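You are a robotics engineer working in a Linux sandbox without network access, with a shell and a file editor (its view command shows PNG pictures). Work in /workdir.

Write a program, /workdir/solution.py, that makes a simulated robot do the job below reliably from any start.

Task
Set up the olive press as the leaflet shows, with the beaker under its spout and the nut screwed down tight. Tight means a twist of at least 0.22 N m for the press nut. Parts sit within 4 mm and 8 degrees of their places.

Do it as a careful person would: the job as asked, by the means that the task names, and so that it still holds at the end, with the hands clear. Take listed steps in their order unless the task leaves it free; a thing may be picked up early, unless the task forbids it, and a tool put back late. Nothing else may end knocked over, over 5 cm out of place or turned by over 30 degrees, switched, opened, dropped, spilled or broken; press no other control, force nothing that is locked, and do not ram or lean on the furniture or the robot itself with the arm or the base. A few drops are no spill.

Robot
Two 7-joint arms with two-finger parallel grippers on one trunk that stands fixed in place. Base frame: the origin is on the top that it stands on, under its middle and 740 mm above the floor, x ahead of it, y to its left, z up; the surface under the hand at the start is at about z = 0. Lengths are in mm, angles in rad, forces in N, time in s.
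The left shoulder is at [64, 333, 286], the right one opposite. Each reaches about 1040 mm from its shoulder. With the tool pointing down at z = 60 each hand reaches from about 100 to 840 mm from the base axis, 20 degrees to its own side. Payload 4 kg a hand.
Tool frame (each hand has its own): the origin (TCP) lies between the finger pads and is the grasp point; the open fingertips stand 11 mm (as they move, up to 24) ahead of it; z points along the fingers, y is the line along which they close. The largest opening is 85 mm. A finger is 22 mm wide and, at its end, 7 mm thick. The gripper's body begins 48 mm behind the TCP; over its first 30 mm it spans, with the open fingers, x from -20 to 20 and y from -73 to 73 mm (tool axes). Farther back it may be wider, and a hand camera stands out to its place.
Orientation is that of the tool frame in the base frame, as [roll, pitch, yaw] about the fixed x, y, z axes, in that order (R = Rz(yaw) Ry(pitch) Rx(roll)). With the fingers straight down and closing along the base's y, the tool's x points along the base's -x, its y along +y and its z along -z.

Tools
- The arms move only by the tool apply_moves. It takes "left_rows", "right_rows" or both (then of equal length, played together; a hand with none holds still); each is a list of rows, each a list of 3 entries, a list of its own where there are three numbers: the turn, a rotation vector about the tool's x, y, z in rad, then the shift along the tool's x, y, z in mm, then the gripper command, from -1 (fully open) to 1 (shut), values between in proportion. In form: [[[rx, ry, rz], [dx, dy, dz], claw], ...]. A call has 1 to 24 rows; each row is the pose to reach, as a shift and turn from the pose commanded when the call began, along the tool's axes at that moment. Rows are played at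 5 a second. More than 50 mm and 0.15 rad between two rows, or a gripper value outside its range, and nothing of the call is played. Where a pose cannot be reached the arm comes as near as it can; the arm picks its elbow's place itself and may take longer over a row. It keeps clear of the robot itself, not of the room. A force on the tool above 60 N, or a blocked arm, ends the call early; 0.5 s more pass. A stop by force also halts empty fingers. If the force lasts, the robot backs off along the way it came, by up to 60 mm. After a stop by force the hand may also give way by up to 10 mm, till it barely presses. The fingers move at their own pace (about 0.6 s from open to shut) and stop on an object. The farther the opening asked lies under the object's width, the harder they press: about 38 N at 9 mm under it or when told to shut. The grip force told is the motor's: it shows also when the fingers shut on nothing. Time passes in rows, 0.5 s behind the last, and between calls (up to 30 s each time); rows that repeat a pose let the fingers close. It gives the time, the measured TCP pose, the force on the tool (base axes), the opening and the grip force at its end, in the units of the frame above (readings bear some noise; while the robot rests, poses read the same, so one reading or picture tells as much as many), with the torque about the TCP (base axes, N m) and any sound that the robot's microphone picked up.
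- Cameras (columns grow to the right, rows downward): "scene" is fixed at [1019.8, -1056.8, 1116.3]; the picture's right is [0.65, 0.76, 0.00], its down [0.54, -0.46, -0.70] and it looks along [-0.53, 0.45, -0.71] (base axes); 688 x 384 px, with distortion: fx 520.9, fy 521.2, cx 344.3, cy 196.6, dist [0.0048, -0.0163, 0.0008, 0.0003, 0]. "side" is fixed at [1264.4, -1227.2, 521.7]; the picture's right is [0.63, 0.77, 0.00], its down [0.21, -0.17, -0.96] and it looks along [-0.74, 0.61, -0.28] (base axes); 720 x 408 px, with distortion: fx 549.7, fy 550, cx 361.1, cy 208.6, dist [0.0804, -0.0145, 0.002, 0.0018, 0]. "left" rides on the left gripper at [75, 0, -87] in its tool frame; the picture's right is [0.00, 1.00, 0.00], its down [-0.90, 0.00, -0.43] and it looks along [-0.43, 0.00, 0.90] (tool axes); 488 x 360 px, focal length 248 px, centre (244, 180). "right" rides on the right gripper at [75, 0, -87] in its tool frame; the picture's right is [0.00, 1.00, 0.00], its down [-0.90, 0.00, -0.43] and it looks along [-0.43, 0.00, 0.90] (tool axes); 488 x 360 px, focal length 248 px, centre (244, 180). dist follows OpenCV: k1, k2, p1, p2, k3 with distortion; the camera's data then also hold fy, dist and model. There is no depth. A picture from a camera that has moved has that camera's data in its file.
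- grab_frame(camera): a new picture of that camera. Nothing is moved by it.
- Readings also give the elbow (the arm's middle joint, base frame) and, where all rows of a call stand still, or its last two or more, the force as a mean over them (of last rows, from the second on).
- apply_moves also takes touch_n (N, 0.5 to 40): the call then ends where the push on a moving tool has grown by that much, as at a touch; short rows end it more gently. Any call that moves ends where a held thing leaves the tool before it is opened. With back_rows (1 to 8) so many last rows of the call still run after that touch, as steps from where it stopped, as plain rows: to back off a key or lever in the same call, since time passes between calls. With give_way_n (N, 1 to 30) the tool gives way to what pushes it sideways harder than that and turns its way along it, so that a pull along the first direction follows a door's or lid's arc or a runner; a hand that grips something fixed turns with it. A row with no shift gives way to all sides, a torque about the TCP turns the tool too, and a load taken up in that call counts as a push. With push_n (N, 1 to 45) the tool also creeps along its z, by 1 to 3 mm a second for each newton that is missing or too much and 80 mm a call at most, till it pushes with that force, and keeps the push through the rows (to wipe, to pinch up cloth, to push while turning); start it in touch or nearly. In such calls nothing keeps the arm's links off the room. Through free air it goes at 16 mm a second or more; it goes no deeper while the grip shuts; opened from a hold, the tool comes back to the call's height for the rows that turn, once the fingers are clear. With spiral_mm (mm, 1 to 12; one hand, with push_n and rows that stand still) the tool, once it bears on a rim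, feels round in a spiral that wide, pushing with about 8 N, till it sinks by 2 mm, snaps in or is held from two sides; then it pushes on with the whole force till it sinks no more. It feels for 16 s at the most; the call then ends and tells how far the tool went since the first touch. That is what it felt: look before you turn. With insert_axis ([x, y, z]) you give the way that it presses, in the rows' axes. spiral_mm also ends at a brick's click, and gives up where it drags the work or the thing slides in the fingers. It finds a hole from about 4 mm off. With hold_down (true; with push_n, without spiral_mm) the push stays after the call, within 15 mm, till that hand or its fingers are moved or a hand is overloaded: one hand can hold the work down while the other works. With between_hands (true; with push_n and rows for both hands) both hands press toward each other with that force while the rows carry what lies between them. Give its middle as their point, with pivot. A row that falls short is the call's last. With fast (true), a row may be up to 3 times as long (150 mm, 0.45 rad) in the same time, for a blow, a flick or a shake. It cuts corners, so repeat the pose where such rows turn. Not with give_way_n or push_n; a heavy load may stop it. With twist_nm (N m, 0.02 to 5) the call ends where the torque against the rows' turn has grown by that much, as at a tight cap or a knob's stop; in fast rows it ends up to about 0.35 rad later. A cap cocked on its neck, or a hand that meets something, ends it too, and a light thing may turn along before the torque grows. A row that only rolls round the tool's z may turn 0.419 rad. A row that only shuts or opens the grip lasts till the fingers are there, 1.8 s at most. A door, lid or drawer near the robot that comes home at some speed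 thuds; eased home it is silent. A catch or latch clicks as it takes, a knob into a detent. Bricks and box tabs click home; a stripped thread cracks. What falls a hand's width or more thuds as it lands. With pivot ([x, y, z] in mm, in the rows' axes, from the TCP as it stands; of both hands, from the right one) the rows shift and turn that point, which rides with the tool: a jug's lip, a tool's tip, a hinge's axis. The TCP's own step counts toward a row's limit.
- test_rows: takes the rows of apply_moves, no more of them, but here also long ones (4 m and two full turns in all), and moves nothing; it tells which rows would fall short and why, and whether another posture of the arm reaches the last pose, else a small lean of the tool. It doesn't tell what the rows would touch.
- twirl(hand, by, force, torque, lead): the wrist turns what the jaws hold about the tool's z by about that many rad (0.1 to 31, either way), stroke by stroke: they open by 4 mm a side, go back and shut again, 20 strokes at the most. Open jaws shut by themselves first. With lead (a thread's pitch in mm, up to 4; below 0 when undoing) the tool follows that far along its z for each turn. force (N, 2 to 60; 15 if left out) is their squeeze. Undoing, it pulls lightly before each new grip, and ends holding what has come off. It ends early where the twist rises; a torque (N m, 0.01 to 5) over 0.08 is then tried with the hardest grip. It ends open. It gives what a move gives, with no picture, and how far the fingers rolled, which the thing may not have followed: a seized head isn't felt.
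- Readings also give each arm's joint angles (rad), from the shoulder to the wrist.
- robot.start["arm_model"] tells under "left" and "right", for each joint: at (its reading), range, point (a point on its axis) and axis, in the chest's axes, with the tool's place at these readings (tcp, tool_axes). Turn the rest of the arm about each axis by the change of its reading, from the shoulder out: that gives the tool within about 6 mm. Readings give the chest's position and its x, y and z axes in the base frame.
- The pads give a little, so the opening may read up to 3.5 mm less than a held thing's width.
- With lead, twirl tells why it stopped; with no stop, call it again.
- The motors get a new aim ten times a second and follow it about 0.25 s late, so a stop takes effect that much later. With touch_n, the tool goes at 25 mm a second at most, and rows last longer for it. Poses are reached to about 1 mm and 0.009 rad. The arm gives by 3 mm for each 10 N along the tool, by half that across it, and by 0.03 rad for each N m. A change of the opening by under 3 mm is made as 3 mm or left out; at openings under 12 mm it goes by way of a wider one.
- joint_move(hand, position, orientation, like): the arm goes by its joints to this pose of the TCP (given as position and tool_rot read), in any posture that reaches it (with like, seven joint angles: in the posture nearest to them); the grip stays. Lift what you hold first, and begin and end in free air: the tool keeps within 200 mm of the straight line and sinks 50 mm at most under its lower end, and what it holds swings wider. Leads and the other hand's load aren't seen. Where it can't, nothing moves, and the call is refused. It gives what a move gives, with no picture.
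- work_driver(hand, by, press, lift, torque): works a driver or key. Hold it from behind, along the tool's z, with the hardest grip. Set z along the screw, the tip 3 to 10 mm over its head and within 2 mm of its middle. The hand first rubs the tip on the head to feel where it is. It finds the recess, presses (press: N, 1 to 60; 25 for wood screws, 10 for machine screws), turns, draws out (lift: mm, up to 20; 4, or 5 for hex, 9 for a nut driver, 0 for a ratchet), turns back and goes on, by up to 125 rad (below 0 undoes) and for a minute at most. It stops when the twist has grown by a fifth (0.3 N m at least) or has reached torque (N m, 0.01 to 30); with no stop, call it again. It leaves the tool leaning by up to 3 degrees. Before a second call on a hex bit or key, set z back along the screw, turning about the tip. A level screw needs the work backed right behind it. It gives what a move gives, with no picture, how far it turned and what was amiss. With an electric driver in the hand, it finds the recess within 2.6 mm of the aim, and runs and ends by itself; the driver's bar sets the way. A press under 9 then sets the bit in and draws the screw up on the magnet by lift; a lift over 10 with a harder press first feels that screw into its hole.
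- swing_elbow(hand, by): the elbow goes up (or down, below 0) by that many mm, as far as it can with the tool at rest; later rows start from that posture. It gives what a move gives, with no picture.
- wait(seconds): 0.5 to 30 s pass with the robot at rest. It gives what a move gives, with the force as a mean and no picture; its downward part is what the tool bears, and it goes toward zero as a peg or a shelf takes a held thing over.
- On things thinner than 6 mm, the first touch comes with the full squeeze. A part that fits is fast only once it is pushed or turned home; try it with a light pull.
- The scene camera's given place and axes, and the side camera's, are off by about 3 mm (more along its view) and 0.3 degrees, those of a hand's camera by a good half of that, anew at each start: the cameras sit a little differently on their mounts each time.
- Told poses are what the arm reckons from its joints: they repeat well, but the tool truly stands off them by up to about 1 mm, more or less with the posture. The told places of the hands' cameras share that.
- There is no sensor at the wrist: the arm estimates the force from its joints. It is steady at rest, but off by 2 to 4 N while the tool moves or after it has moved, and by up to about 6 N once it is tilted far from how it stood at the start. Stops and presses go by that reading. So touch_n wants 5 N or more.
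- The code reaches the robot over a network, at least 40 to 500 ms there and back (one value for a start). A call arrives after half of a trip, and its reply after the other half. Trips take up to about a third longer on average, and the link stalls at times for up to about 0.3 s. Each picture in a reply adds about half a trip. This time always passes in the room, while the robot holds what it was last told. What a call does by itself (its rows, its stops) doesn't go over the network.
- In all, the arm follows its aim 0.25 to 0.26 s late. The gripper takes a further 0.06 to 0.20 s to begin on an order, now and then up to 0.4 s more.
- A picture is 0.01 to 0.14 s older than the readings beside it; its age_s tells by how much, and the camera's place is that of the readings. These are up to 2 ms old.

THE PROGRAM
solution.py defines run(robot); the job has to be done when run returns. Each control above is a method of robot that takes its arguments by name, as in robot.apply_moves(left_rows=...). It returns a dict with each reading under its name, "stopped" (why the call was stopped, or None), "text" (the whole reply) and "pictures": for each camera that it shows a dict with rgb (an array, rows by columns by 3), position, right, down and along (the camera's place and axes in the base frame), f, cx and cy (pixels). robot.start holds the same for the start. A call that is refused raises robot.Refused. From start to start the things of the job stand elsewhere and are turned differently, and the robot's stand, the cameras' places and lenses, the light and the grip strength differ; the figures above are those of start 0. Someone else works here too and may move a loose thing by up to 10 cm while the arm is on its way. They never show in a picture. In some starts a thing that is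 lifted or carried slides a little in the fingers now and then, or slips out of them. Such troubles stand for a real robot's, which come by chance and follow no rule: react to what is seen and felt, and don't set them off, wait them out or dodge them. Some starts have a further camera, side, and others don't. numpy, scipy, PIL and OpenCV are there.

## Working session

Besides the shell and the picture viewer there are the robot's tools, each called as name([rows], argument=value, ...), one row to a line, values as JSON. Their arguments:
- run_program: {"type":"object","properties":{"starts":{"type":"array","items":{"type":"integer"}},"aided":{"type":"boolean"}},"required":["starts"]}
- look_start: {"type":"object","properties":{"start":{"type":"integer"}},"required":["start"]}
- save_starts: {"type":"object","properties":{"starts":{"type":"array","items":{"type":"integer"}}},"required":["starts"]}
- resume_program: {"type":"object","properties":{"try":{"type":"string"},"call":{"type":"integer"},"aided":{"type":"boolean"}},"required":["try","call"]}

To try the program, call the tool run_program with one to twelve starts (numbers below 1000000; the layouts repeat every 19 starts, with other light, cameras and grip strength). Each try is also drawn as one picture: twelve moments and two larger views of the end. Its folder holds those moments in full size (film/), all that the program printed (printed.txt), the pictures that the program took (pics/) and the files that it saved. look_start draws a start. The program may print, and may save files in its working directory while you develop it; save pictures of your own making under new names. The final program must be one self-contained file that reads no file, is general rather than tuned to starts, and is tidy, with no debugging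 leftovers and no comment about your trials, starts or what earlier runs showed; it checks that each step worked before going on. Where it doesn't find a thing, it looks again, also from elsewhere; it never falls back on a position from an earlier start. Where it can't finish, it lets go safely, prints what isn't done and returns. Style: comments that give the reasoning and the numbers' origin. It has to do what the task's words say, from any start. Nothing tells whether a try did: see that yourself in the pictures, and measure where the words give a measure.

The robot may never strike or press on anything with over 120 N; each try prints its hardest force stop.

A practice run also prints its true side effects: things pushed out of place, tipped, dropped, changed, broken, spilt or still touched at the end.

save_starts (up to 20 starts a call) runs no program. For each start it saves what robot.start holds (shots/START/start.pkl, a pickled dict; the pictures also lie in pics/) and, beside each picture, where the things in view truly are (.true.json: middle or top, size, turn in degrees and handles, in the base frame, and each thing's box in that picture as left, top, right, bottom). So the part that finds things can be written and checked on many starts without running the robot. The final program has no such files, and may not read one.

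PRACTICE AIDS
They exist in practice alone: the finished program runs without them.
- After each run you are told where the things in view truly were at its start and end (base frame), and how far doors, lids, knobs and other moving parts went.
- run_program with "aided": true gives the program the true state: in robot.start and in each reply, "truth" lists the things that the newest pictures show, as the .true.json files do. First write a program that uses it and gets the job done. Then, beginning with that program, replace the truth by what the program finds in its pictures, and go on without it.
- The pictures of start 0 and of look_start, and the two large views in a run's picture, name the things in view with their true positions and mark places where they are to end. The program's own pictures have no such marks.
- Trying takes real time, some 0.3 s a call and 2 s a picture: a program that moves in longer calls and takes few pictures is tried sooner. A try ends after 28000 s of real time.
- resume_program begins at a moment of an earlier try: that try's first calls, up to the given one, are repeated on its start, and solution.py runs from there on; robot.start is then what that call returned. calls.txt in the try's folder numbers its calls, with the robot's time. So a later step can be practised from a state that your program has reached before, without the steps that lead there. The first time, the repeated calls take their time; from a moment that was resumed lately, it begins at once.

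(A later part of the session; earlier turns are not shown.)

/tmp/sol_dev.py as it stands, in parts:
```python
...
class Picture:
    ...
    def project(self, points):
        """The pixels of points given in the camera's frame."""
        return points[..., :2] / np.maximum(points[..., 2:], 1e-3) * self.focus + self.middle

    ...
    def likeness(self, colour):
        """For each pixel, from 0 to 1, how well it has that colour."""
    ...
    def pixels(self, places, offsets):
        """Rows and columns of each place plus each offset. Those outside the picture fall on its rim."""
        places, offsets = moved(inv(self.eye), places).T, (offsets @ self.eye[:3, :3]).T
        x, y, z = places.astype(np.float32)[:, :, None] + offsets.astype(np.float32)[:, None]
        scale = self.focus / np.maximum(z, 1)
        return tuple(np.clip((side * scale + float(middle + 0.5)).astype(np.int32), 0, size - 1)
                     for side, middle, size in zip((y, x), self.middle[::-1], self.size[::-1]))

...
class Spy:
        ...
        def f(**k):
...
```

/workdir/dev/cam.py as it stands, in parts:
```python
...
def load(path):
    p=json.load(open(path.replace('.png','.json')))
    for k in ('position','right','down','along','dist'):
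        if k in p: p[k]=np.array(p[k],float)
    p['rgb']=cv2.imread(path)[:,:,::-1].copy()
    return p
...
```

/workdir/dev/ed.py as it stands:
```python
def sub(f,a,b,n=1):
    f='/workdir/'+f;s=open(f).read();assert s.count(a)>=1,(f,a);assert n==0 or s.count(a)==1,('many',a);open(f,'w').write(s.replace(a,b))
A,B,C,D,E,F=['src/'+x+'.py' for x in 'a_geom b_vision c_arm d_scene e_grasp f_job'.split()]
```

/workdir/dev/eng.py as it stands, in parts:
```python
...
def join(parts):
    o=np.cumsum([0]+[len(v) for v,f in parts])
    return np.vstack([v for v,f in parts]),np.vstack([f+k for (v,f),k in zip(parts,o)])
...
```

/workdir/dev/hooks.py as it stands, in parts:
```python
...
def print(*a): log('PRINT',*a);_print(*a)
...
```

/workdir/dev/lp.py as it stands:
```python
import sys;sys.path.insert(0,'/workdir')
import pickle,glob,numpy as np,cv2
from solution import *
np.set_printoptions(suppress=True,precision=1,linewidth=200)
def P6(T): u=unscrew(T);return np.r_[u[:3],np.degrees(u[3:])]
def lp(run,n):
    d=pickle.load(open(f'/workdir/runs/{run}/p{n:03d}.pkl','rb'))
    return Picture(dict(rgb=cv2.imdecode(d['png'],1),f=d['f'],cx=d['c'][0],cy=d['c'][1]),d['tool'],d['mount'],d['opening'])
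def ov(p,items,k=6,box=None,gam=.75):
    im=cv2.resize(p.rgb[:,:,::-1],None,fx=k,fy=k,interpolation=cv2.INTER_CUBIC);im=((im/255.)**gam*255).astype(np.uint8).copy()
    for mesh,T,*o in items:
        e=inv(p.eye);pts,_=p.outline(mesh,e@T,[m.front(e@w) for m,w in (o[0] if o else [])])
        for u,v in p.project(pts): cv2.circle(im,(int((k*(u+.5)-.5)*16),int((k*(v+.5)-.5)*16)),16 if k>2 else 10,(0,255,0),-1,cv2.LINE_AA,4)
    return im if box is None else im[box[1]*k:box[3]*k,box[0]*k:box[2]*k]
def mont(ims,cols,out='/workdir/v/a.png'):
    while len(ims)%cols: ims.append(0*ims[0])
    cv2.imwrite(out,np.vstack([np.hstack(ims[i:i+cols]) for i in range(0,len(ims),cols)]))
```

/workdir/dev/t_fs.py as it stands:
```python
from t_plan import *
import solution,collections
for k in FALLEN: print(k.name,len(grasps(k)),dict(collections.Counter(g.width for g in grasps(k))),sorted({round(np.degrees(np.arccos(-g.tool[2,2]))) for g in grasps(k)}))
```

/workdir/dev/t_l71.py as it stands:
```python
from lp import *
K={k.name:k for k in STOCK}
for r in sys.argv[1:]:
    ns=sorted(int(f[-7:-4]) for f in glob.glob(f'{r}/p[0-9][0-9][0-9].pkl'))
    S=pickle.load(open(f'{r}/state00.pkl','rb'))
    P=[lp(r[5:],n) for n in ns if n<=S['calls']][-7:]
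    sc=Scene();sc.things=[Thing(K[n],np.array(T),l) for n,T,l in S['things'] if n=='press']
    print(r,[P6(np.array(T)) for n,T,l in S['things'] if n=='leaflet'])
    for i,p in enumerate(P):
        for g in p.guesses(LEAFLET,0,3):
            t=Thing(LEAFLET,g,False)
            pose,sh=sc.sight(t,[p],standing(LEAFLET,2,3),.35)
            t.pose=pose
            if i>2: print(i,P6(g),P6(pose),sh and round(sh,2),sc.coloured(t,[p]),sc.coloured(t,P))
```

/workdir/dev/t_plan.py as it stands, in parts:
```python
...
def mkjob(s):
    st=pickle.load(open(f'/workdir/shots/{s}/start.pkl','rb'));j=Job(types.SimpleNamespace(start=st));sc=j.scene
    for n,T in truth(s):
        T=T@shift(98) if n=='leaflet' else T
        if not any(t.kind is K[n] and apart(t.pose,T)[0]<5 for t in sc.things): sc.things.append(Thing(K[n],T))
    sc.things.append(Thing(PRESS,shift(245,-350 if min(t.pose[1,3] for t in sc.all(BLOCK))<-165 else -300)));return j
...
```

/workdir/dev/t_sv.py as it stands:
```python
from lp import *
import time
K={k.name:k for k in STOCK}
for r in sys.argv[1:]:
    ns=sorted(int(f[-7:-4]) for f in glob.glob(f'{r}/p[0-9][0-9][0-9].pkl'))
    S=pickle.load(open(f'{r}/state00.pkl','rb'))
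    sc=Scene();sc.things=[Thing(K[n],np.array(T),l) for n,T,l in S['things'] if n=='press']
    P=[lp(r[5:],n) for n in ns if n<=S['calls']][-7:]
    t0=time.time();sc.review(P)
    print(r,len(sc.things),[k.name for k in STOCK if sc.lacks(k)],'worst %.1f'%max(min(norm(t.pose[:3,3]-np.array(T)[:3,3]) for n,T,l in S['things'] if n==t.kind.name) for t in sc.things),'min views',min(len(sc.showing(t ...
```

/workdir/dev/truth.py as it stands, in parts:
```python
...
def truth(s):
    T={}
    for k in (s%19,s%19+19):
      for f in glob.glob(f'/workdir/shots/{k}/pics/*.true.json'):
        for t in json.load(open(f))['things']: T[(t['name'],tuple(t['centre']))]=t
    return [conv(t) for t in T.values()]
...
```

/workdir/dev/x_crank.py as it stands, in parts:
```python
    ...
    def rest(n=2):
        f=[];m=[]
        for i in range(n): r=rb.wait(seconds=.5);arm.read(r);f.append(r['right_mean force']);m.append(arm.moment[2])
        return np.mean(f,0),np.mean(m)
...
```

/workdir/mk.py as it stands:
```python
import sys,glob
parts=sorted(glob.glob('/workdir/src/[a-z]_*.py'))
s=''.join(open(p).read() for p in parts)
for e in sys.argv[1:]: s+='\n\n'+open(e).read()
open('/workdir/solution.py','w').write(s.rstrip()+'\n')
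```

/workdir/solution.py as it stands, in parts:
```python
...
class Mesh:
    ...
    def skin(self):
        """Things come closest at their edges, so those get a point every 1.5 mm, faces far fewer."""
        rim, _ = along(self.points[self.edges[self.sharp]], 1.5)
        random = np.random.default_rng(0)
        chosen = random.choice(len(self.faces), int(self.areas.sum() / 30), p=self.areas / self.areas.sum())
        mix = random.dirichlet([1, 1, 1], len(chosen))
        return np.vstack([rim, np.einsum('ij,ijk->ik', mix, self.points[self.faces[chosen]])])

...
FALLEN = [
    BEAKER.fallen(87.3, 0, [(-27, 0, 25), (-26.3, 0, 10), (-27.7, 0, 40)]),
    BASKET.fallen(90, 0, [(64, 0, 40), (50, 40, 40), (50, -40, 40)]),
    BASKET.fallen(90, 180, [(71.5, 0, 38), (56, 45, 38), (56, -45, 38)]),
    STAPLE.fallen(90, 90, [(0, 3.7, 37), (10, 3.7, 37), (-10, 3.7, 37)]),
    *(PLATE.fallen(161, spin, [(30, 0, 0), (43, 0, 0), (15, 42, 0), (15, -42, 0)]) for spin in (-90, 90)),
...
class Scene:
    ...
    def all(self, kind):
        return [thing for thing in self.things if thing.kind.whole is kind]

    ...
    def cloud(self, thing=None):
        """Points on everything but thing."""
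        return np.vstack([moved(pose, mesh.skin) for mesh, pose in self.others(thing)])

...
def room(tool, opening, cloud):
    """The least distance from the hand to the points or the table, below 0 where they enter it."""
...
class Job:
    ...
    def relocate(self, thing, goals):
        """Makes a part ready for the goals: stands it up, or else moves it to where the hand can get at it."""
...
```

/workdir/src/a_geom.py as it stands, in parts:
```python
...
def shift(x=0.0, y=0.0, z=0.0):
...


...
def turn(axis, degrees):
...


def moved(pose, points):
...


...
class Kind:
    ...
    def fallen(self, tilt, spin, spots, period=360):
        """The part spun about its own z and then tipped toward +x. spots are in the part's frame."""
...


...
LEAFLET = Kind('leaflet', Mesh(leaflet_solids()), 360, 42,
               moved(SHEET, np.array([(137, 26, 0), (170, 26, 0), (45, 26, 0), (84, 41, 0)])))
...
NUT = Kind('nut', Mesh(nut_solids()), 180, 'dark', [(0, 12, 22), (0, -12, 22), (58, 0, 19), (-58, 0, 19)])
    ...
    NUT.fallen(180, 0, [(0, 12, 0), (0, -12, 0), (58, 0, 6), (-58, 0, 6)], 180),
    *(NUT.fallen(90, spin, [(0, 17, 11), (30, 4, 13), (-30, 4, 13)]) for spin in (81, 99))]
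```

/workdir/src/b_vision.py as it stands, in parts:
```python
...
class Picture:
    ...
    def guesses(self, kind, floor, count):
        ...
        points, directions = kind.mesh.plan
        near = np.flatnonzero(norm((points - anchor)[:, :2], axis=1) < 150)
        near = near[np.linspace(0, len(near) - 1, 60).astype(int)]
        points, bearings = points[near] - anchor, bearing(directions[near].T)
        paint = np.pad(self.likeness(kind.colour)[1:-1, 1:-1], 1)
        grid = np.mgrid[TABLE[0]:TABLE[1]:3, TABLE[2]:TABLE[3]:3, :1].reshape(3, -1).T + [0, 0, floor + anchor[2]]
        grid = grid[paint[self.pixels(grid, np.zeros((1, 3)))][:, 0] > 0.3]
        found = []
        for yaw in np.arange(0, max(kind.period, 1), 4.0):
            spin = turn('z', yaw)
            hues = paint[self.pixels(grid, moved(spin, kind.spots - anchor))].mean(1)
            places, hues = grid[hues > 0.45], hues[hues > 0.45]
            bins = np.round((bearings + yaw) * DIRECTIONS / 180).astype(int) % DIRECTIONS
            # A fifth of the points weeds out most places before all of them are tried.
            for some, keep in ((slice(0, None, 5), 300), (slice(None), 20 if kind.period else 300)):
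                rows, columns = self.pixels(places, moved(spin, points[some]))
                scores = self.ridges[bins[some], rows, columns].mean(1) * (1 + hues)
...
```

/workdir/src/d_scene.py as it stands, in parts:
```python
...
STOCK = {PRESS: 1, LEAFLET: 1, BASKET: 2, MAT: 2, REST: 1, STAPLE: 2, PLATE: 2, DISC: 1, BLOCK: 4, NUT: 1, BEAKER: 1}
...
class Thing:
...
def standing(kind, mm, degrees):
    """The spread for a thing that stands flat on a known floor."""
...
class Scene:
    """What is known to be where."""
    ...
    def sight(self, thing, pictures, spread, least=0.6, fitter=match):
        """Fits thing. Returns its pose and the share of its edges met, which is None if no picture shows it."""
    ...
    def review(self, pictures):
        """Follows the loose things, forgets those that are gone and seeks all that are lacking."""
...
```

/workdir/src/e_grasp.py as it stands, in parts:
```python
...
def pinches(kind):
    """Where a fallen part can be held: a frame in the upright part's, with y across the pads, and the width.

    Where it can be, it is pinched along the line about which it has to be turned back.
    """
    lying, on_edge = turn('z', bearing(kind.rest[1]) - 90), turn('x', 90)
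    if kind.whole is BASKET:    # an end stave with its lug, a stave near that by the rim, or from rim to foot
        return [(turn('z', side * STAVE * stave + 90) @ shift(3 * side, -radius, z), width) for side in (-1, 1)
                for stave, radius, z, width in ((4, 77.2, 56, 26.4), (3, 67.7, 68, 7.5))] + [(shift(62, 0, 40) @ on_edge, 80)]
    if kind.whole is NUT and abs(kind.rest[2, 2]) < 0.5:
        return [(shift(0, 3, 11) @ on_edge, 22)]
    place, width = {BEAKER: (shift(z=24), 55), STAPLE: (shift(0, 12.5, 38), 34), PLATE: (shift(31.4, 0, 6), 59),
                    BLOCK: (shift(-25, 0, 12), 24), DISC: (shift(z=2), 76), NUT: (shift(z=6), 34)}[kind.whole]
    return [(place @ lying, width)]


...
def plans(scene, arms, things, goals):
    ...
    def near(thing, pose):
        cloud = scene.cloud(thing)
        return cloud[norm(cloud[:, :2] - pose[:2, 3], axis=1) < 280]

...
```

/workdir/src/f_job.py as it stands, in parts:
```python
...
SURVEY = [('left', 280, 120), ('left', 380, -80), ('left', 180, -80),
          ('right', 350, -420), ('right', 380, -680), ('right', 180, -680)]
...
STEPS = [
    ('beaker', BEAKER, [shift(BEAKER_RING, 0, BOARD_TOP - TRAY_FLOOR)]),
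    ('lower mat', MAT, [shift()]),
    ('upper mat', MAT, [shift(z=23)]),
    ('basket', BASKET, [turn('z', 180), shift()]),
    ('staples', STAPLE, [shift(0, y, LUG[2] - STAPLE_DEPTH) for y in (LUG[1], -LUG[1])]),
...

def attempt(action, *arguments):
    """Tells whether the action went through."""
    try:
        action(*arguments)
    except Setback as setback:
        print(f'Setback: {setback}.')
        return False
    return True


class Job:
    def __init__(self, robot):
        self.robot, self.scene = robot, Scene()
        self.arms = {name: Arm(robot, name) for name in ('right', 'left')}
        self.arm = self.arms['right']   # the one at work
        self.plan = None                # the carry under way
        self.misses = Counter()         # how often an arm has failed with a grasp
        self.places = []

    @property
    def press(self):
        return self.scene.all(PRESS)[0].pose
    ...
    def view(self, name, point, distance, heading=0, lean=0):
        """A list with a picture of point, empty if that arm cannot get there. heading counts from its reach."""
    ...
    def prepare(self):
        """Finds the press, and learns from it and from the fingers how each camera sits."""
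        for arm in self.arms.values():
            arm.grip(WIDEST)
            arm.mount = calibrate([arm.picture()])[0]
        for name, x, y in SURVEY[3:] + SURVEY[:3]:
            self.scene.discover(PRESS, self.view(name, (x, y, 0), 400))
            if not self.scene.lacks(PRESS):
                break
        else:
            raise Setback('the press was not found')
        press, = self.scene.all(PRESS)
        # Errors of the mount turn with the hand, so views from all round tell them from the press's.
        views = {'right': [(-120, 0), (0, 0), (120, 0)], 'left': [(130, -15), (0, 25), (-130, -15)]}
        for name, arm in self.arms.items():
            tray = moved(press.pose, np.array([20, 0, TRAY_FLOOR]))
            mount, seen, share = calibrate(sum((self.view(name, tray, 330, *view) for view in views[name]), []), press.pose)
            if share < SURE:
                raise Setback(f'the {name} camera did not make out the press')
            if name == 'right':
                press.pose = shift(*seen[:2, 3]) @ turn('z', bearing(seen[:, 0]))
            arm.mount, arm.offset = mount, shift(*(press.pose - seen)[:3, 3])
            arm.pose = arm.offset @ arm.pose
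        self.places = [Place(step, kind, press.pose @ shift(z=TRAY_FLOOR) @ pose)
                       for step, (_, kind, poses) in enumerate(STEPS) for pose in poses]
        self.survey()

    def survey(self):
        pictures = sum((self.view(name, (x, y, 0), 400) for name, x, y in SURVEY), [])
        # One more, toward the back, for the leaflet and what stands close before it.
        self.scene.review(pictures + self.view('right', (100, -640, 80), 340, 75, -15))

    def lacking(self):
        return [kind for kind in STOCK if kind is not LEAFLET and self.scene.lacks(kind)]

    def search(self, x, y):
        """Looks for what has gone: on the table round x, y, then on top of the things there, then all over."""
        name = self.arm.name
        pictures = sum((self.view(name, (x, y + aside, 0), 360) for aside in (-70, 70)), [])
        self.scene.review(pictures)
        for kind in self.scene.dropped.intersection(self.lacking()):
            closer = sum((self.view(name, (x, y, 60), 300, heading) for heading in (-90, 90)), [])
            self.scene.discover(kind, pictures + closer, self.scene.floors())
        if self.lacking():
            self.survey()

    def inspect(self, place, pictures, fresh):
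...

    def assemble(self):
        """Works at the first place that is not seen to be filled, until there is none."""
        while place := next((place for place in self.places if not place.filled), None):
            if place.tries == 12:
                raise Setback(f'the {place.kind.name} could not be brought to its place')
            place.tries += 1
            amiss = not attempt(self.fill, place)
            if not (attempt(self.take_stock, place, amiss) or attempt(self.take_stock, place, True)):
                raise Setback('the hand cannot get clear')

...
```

```bash
cd /workdir && export OMP_NUM_THREADS=1 PYTHONPATH=$PYTHONPATH:dev && cat dev/truth.py && cat > dev/t_x.py <<'E'
from lp import *
from truth import truth
for s in range(19):
    print(s,[P6(T@shift(98))[[0,1,5]] for n,T in truth(s) if n=='leaflet'][:1],end=' ')
T=[T@shift(98) for n,T in truth(71%19) if n=='leaflet'][0]
r='runs/025_start71'
ns=sorted(int(f[-7:-4]) for f in glob.glob(f'{r}/p[0-9][0-9][0-9].pkl'))
S=pickle.load(open(f'{r}/state00.pkl','rb'))
p=[lp(r[5:],n) for n in ns if n<=S['calls']][-1]
sc=Scene();t=Thing(LEAFLET,T,False)
pose,sh=sc.sight(t,[p],standing(LEAFLET,4,3),.35);print(P6(T),P6(pose),sh)
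im=ov(p,[(LEAFLET.mesh,pose)],3)
for u,v in p.project(moved(inv(p.eye)@pose,LEAFLET.spots)): cv2.circle(im,(int(3*u),int(3*v)),5,(255,0,0),2)
rows,cols=p.pixels(moved(pose,LEAFLET.spots),np.zeros((1,3)))
print(p.likeness(42)[rows,cols].T,[c[rows,cols].T*k for c,k in zip(p.colours,(1,100,100))])
mont([im],1)
E
python3 dev/t_x.py
```

```text
import sys;sys.path.insert(0,'/workdir')
import json,glob,pickle,numpy as np
from solution import shift,turn
N={'oil beaker':'beaker','filled press mat':'mat','basket half':'basket','basket staple':'staple','half plate':'plate','press block':'block','thrust disc':'disc','press nut':'nut','staple rest':'rest','leaflet':'leaflet'}
def conv(t):
    n=N[t['name']];c=t['centre'];y=t['yaw'];z=t['foot_top_z'][0] if 'foot_top_z' in t else 0
    T=shift(c[0],c[1],z)
    if n=='basket': return n,T@turn('z',y+90)@shift(-37)
    if n=='plate': return n,T@turn('z',y+90)@shift(-31.4)
    if n=='nut': return n,T@turn('z',y)
    return n,T@turn('z',y-90)
def truth(s):
    T={}
    for k in (s%19,s%19+19):
      for f in glob.glob(f'/workdir/shots/{k}/pics/*.true.json'):
        for t in json.load(open(f))['things']: T[(t['name'],tuple(t['centre']))]=t
    return [conv(t) for t in T.values()]
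def cols():
    for d in sorted(glob.glob('/workdir/runs/00[67]_start*')):
        st,out=pickle.load(open(d+'/col.pkl','rb'));yield int(d.split('start')[1]),st,out
0 [] 1 [] 2 [] 3 [] 4 [] 5 [array([  87.1, -622.3,   14. ])] 6 [] 7 [] 8 [] 9 [array([  55.9, -647.6,    2. ])] 10 [array([ 103., -707.,    0.])] 11 [array([  78.1, -647.7,  -14. ])] 12 [] 13 [array([ 121.9, -674.4,   -2. ])] 14 [] 15 [] 16 [] 17 [array([ 133., -674.,    0.])] 18 [array([  76.6, -688.5,   -5. ])] Traceback (most recent call last):
  File "/workdir/dev/t_x.py", line 5, in <module>
    T=[T@shift(98) for n,T in truth(71%19) if n=='leaflet'][0]
      ~~~~~~~~~~~~~~~~~~~~~~~~~~~~~~~~~~~~~~~~~~~~~~~~~~~~~^^^
IndexError: list index out of range
```

View /workdir/v/a.png

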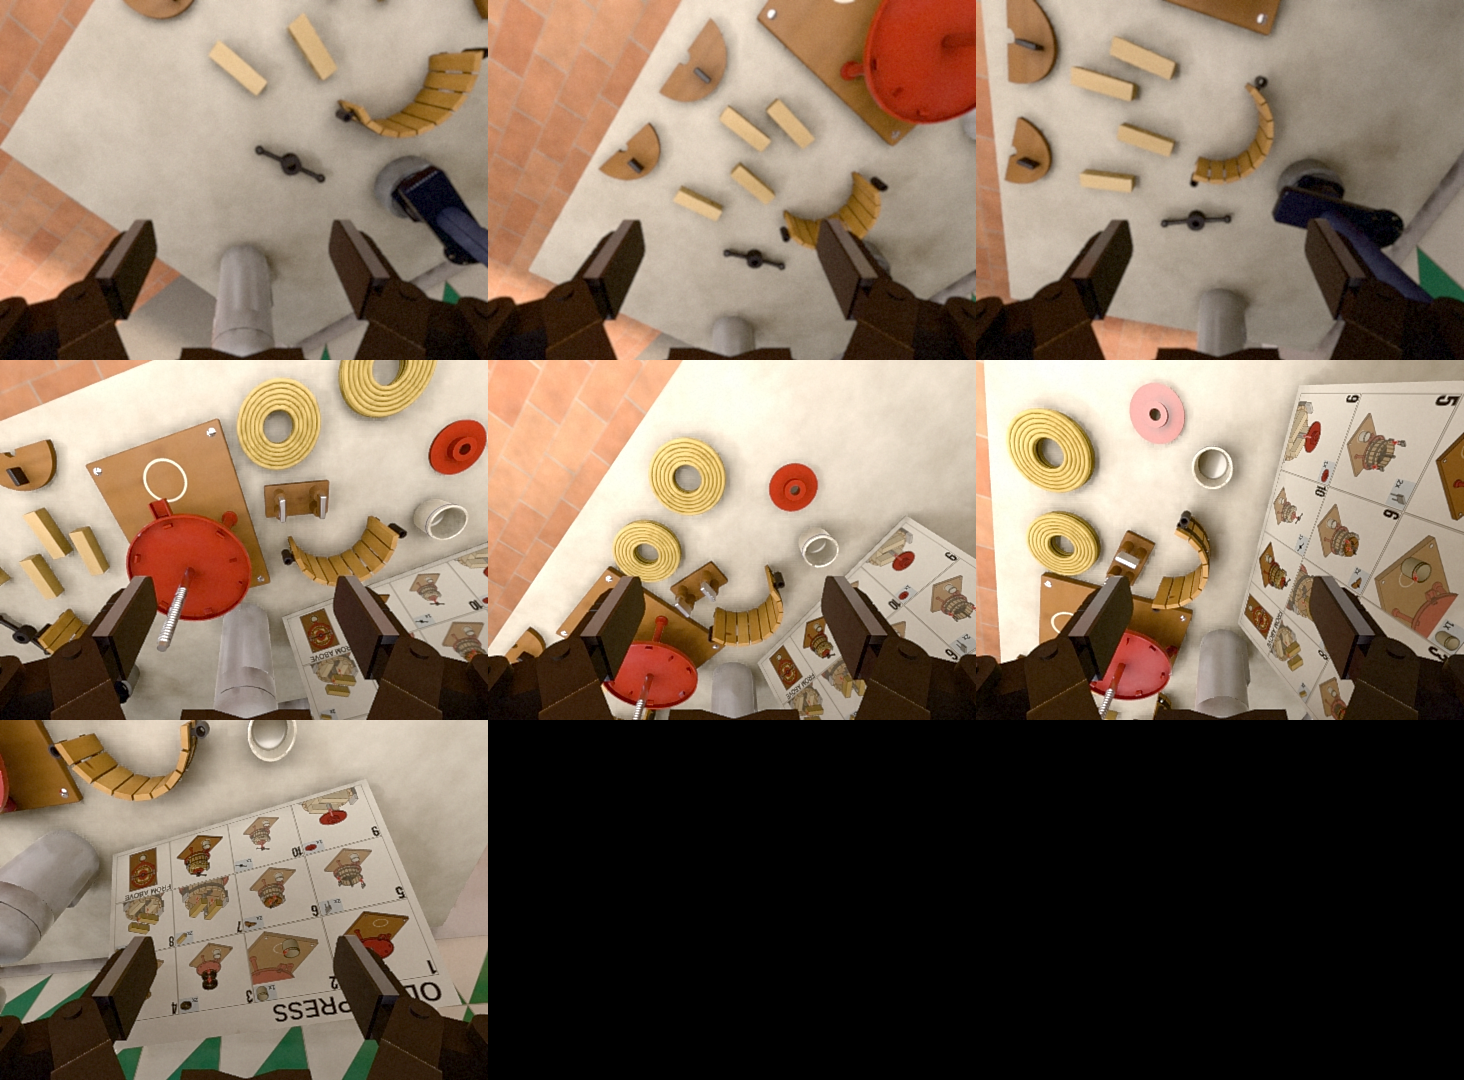

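```bash
cd /workdir && export OMP_NUM_THREADS=1 PYTHONPATH=$PYTHONPATH:dev && cat > dev/t_x.py <<'E'
from lp import *
T=shift(100.4,-709.8)@turn('z',9.8)@shift(0,103)
r='runs/025_start71'
ns=sorted(int(f[-7:-4]) for f in glob.glob(f'{r}/p[0-9][0-9][0-9].pkl'))
S=pickle.load(open(f'{r}/state00.pkl','rb'))
p=[lp(r[5:],n) for n in ns if n<=S['calls']][-1]
sc=Scene();t=Thing(LEAFLET,T,False)
pose,sh=sc.sight(t,[p],standing(LEAFLET,4,3),.35);print(P6(T),P6(pose),sh)
im=ov(p,[(LEAFLET.mesh,pose)],2)
for u,v in p.project(moved(inv(p.eye)@pose,LEAFLET.spots)): cv2.circle(im,(int(2*u),int(2*v)),5,(255,0,0),2)
rows,cols=p.pixels(moved(pose,LEAFLET.spots),np.zeros((1,3)))
print(p.likeness(42)[rows,cols].T,[c[rows,cols].T*k for c,k in zip(p.colours,(1,100,100))],moved(pose,LEAFLET.spots))
mont([im],1)
E
python3 dev/t_x.py
```

```text
[  82.9 -608.3    0.     0.     0.     9.8] [  81.8 -609.4   -0.3   -0.2   -0.     9.3] 0.8809148264984227
[[1.  1.  0.8 1. ]] [array([[50.9, 50.2, 53.8, 50.9]], dtype=float32), array([[33.8, 33.9, 22.6, 28.7]], dtype=float32), array([[51.6, 51. , 69.3, 54.5]], dtype=float32)] [[  46.8 -476.3   21.8]
 [  41.4 -443.7   21.6]
 [  61.7 -567.1   22.1]
 [  47.9 -529.7   34.9]]
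```

View /workdir/v/a.png

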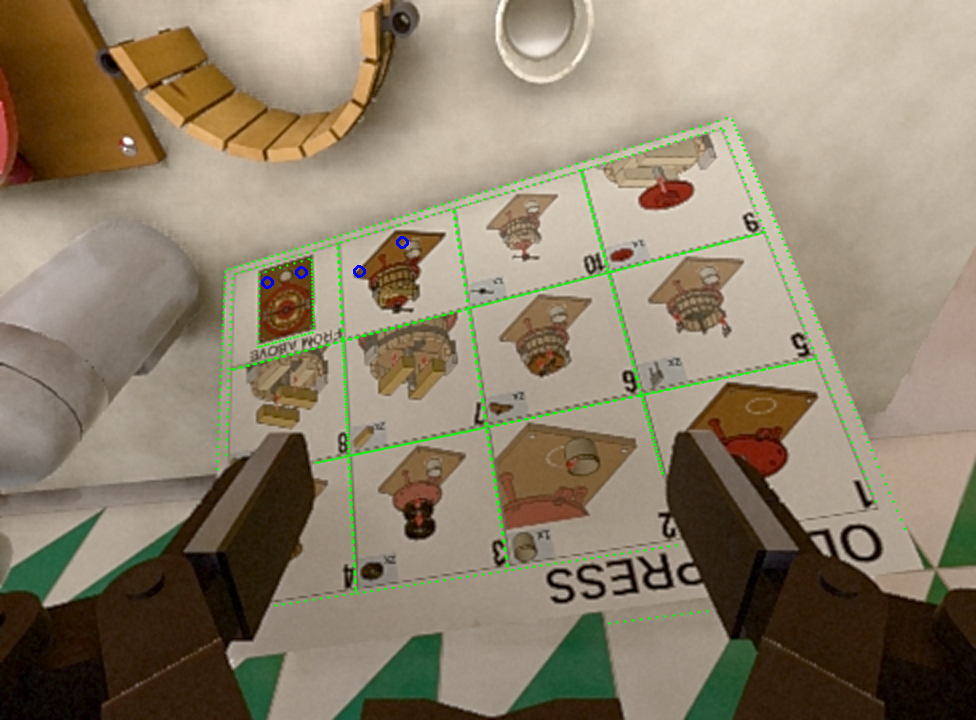

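```bash
cd /workdir && export OMP_NUM_THREADS=1 PYTHONPATH=$PYTHONPATH:dev && tail -25 runs/025_start71/log.txt | cut -c1-220; python3 - <<'E'
from ed import *
sub(B,"for yaw in np.arange(0, max(kind.period, 1), 4.0):","for yaw in np.arange(0, max(kind.period, 1), min(4, 300 / norm(points, axis=1).max())):    # steps of 5 mm at most")
E
python3 mk.py; python3 dev/t_l71.py runs/025_start71 | tail -3; time python3 dev/t_sv.py runs/025_start* runs/020_start*
```

```text
[483 815s]   TRUTH odd ('basket half', [221.0, -101.0, 35.0], 75.0, 90, [0.0, 69.0])
[483 815s]   inspect basket half other [  0.3   0.8  75.4  -0.3   0.5 179.5] misfit 1.9 share [69 73 73 73 73] 
[493 829s]   review 2 {'lacks': ['leaflet']}
[494 829s] plan basket half right at [193.  -94.1   1.7] lean 33 room 1.4/20.0 ease 37/35
[500 842s]   review 1 {'lacks': ['leaflet']}
[502 849s]     r 24 {'touch_n': 9.0} [ 255.2 -165.6   75.1] F [-0.3 -3.2  3.8] el [ 373. -223.  546.] w 17.3 0.2 stopped in row 19 (right hand): the force on the tool changed by as mu
[502 849s] PRINT Setback: the right arm did not arrive (stopped in row 19 (right hand): the force on the tool changed by as much as was asked; the commanded pose now lies on the row's line, as far along as the tool got).
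[506 854s]   TRUTH odd ('basket half', [220.0, -99.0, 35.0], 75.0, 90, [0.0, 69.0])
[506 854s]   inspect basket half other [  0.4   1.3  75.4  -0.1  -0.2 179.4] misfit 2.1 share [88 87 87 87 87] 
[519 872s]   review 2 {'lacks': ['leaflet']}
[520 872s] plan basket half right at [191.6 -92.8   1.7] lean 33 room 4.9/20.0 ease 19/46
[529 890s]   review 1 {'lacks': ['leaflet']}
[531 896s]     r 20 {'touch_n': 9.0} [282.5 -61.6  75.1] F [ 0.1 -0.6  2.9] el [ 345. -221.  576.] w 17.6 0.0 stopped in row 15 (right hand): the force on the tool changed by as mu
[531 896s] PRINT Setback: the right arm did not arrive (stopped in row 15 (right hand): the force on the tool changed by as much as was asked; the commanded pose now lies on the row's line, as far along as the tool got).
[535 900s]   TRUTH odd ('basket half', [218.0, -101.0, 35.0], 75.0, 90, [0.0, 69.0])
[535 900s]   inspect basket half other [  0.4   1.3  75.4  -0.1  -0.2 179.4] misfit 2.1 share [88 87 87 87 87] 
[550 920s]   review 2 {'lacks': ['leaflet']}
[551 920s] plan basket half right at [190.8 -93.3   1.9] lean -33 room 1.9/20.0 ease 39/20
[556 932s]   review 1 {'lacks': ['leaflet']}
[558 940s]     r 24 {'touch_n': 9.0} [ 252.4 -164.5   75.3] F [ 1.  -3.3  4.6] el [ 338. -159.  551.] w 16.8 0.1 stopped in row 22 (right hand): the force on the tool changed by as mu
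[558 940s] PRINT Setback: the right arm did not arrive (stopped in row 22 (right hand): the force on the tool changed by as much as was asked; the commanded pose now lies on the row's line, as far along as the tool got).
[562 944s]   inspect basket half other [  0.    1.3  75.5  -0.3  -0.3 179.4] misfit 2.1 share [88 87 87 87 87] 
[572 958s]   review 2 {'lacks': ['leaflet']}
[572 958s] STATE 4
[572 958s] PRINT Stopped: the basket half could not be brought to its place. Not done: basket, staples, half plates, lower blocks, upper blocks, thrust disc, nut, tightening.
6 [  80.3 -612.2    0.     0.     0.     7.3] [  82.2 -611.2   -0.4    0.1   -0.     8.8] 0.88 True True
6 [ 112.7 -815.7    0.     0.     0.     8.3] [ 113.7 -812.1   -0.8   -0.    -0.1    9.1] 0.6 False False
6 [  95.3 -717.2    0.     0.     0.     7.3] [  98.4 -711.5   -0.    -0.    -0.     9.1] 0.66 False False
runs/025_start64 18 [] worst 0.5 min views 2 31s
runs/025_start65 18 [] worst 0.1 min views 1 27s
runs/025_start67 18 [] worst 0.3 min views 2 24s
runs/025_start68 18 [] worst 0.7 min views 2 37s
runs/025_start69 18 [] worst 0.0 min views 2 33s
runs/025_start70 18 [] worst 0.1 min views 2 32sTraceback (most recent call last):
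  File "/workdir/dev/t_sv.py", line 10, in <module>
    print(r,len(sc.things),[k.name for k in STOCK if sc.lacks(k)],'worst %.1f'%max(min(norm(t.pose[:3,3]-np.array(T)[:3,3]) for n,T,l in S['things'] if n==t.kind.name) for t in sc.things),'min views',min(len(sc.showing(t,P,.6)) for t in sc.things if t.loose),'%.0fs'%(time.time()-t0))
                                                                               ~~~^^^^^^^^^^^^^^^^^^^^^^^^^^^^^^^^^^^^^^^^^^^^^^^^^^^^^^^^^^^^^^^^^^^^^^^^^^^^^^^^^^^^^^^^^^^^^^^^^^^^^^^^^
  File "/workdir/dev/t_sv.py", line 10, in <genexpr>
    print(r,len(sc.things),[k.name for k in STOCK if sc.lacks(k)],'worst %.1f'%max(min(norm(t.pose[:3,3]-np.array(T)[:3,3]) for n,T,l in S['things'] if n==t.kind.name) for t in sc.things),'min views',min(len(sc.showing(t,P,.6)) for t in sc.things if t.loose),'%.0fs'%(time.time()-t0))
                                                                                   ~~~^^^^^^^^^^^^^^^^^^^^^^^^^^^^^^^^^^^^^^^^^^^^^^^^^^^^^^^^^^^^^^^^^^^^^^^^^^^^^^^^^
ValueError: min() iterable argument is empty

real	3m34.027s
user	3m32.542s
sys	0m0.665s
```

```bash
cd /workdir && export OMP_NUM_THREADS=1 PYTHONPATH=$PYTHONPATH:dev && cat > dev/t_res.py <<'E'
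from t_plan import *
import solution
rng=np.random.default_rng(int(sys.argv[1]))
class Done(Exception): pass
for i in map(int,sys.argv[2:]):
  k=FALLEN[i];out=[];t0=time.time()
  for n in range(6):
    j=mkjob(int(rng.integers(19)));sc=j.scene
    j.reaches=lambda arm,end,*on:all(min(map(arm.ease,l))>0 for l in on)
    old=sc.all(k.whole)[0];sc.things.remove(old)
    for _ in range(200):
        T=shift(*(old.pose[:2,3]+rng.normal(size=2)*50))@turn('z',rng.uniform(0,360))
        if cdist(moved(T,k.mesh.skin[::10])[:,:2],sc.cloud()[::6,:2]).min()>8 and T[0,3]<460: break
    t=Thing(k,T);sc.things.append(t);line=''
    def take(p): raise Done(p)
    j.take=take
    for step in range(3):
        try: j.relocate(t,[])
        except Done as d:
            p=d.args[0];tilt=np.degrees(np.arccos(np.clip((p.goal@k.rest)[2,2],-1,1)));c=sc.cloud(t)
            line+='%s w%d t%d r%.0f/%.0f '%(p.arm.name[0],p.grasp.width,tilt,room(p.pick,p.opening,c),room(p.place,p.grasp.release,c))
            if abs(p.goal[2,2]-1)>.01: break
            t.pose=p.goal;line+='> '
        except Setback: line+='NONE';break
    out.append(line)
  print(i,k.name,'%.0fs'%(time.time()-t0),' | '.join(out),flush=True)
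E
python3 dev/t_fs.py; time python3 dev/t_res.py 0 0 1 2 4 6 7 8 9
```

```text
beaker 17 {55: 17} [3, 12, 18, 27, 33, 42, 48, 57, 63, 72]
basket half 38 {26.4: 36, 80: 2} [0, 12, 19, 32, 46, 61]
basket half 20 {7.5: 2, 80: 18} [0, 15, 30, 45, 60, 65]
staple 16 {34: 16} [0, 15, 30, 45, 60]
half plate 15 {59: 15} [4, 11, 19, 26, 34, 41, 49, 64]
half plate 15 {59: 15} [4, 11, 19, 26, 34, 41, 49, 64]
block 18 {24: 18} [0, 15, 30, 45, 60]
thrust disc 16 {76: 16} [0, 15, 30, 45, 60]
nut 16 {34: 16} [0, 15, 30, 45, 60]
nut 16 {22: 16} [6, 9, 21, 24, 36, 39, 51, 54, 69]
nut 16 {22: 16} [6, 9, 21, 24, 36, 39, 51, 54, 69]
0 beaker 6s r w55 t0 r-1/20  | r w55 t0 r20/15  | r w55 t0 r20/4  | r w55 t0 r20/5  | r w55 t0 r20/16  | r w55 t0 r17/5 
1 basket half 10s r w26 t0 r20/-12  | r w26 t0 r20/20  | l w26 t0 r15/8  | r w26 t0 r20/20  | r w26 t0 r17/6  | r w26 t0 r20/20 
2 basket half 14s r w7 t0 r20/20  | r w80 t30 r16/11  | r w80 t30 r20/20  | r w7 t0 r20/20  | r w80 t30 r20/9  | r w80 t30 r20/9 
4 half plate 30s r w59 t44 r20/12  | r w59 t44 r20/16  | r w59 t44 r14/16  | l w59 t59 r20/20  | r w59 t44 r17/16  | r w59 t44 r20/20 
6 block 11s r w24 t14 r20/20  | r w24 t14 r20/20  | r w24 t14 r20/17  | r w24 t14 r20/16  | r w24 t14 r14/17  | l w24 t14 r20/10 
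7 thrust disc 13s r w76 t75 r6/8  | r w76 t74 r3/8  | r w76 t74 r9/10  | r w76 t74 r8/10  | r w76 t74 r9/10  | r w76 t74 r9/10 
8 nut 16s r w34 t74 r6/17  | r w34 t60 r-8/20  | r w34 t74 r11/20  | r w34 t60 r4/17  | r w34 t60 r4/16  | r w34 t60 r5/20 
9 nut 177s NONE | NONE | NONE | NONE | NONE | NONE
real	4m38.336s
user	4m26.760s
sys	0m11.028s
```

```bash
cd /workdir && export OMP_NUM_THREADS=1 PYTHONPATH=$PYTHONPATH:dev && python3 - <<'E'
from ed import *
sub(A,""",
    *(NUT.fallen(90, spin, [(0, 17, 11), (30, 4, 13), (-30, 4, 13)]) for spin in (81, 99))]""","]")
sub(E,"""    if kind.whole is NUT and abs(kind.rest[2, 2]) < 0.5:
        return [(shift(0, 3, 11) @ on_edge, 22)]
""","")
sub(E,"axis=1) < 280]","axis=1) < 380]")
sub(F,"""        self.places = []

""","""        self.places = []
        self.headings = itertools.cycle((0, 35, -35))   # each survey looks past the fingers another way

""")
sub(F,"""                       for step, (_, kind, poses) in enumerate(STEPS) for pose in poses]
        self.survey()

    def survey(self):
        pictures = sum((self.view(name, (x, y, 0), 400) for name, x, y in SURVEY), [])
        # One more, toward the back, for the leaflet and what stands close before it.
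        self.scene.review(pictures + self.view('right', (100, -640, 80), 340, 75, -15))
""","""                       for step, (_, kind, poses) in enumerate(STEPS) for pose in poses]
        pictures = []
        for _ in range(3):
            self.scene.things = [press]     # until the leaflet is known, its drawings may pass for parts
            pictures += self.survey()
            self.scene.review(pictures)
            if not any(map(self.scene.lacks, STOCK)):
                break

    def survey(self):
        \"\"\"Pictures of the table, and one toward the back for the leaflet and what stands close before it.\"\"\"
        heading = next(self.headings)
        pictures = sum((self.view(name, (x, y, 0), 400, heading) for name, x, y in SURVEY), [])
        return pictures + self.view('right', (100, -640, 80), 340, 75 + heading / 2, -15)
""")
sub(F,"""        if self.lacking():
            self.survey()
""","""        if self.lacking():
            self.scene.review(self.survey())
""")
sub(F,'''def attempt(action, *arguments):
    """Tells whether the action went through."""
    try:
        action(*arguments)
    except Setback as setback:
        print(f'Setback: {setback}.')
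        return False
    return True


''','')
sub(F,'''    def assemble(self):''','''    def attempt(self, action, *arguments):
        """Tells whether the action went through."""
        try:
            action(*arguments)
        except (Setback, self.robot.Refused) as setback:
            print(f'Setback: {setback}.')
            return False
        return True

    def assemble(self):''')
sub(F,"amiss = not attempt(self.fill, place)","amiss = not self.attempt(self.fill, place)")
sub(F,"if not (attempt(self.take_stock, place, amiss) or attempt(self.take_stock, place, True)):","if not (self.attempt(self.take_stock, place, amiss) or self.attempt(self.take_stock, place, True)):")
E
python3 mk.py dev/hooks.py dev/x_drop.py && python3 -c "import solution"; cat dev/lg.sh; rm -f log.txt joints.txt
```

```text
#!/bin/bash
# lg.sh run from to
sed -n "/STATE $2/,/STATE $3/p" /workdir/runs/$1/log.txt | grep -v "test:" | sed -E "s/^\[([0-9]+) [0-9]+s\] +/\1 /; s/share \[.* ([0-9]+)\]/s\1/; s/el \[[^]]*\] //; s/stopped in (row [0-9]+) \([a-z]+ hand\): the (force|held).*/STOP \1 \2/; s/\{'touch_n': ([0-9]+).0\}/t\1/; s/\[ +/[/g" | tr -s ' ' | cut -c1-${4:-150}
```

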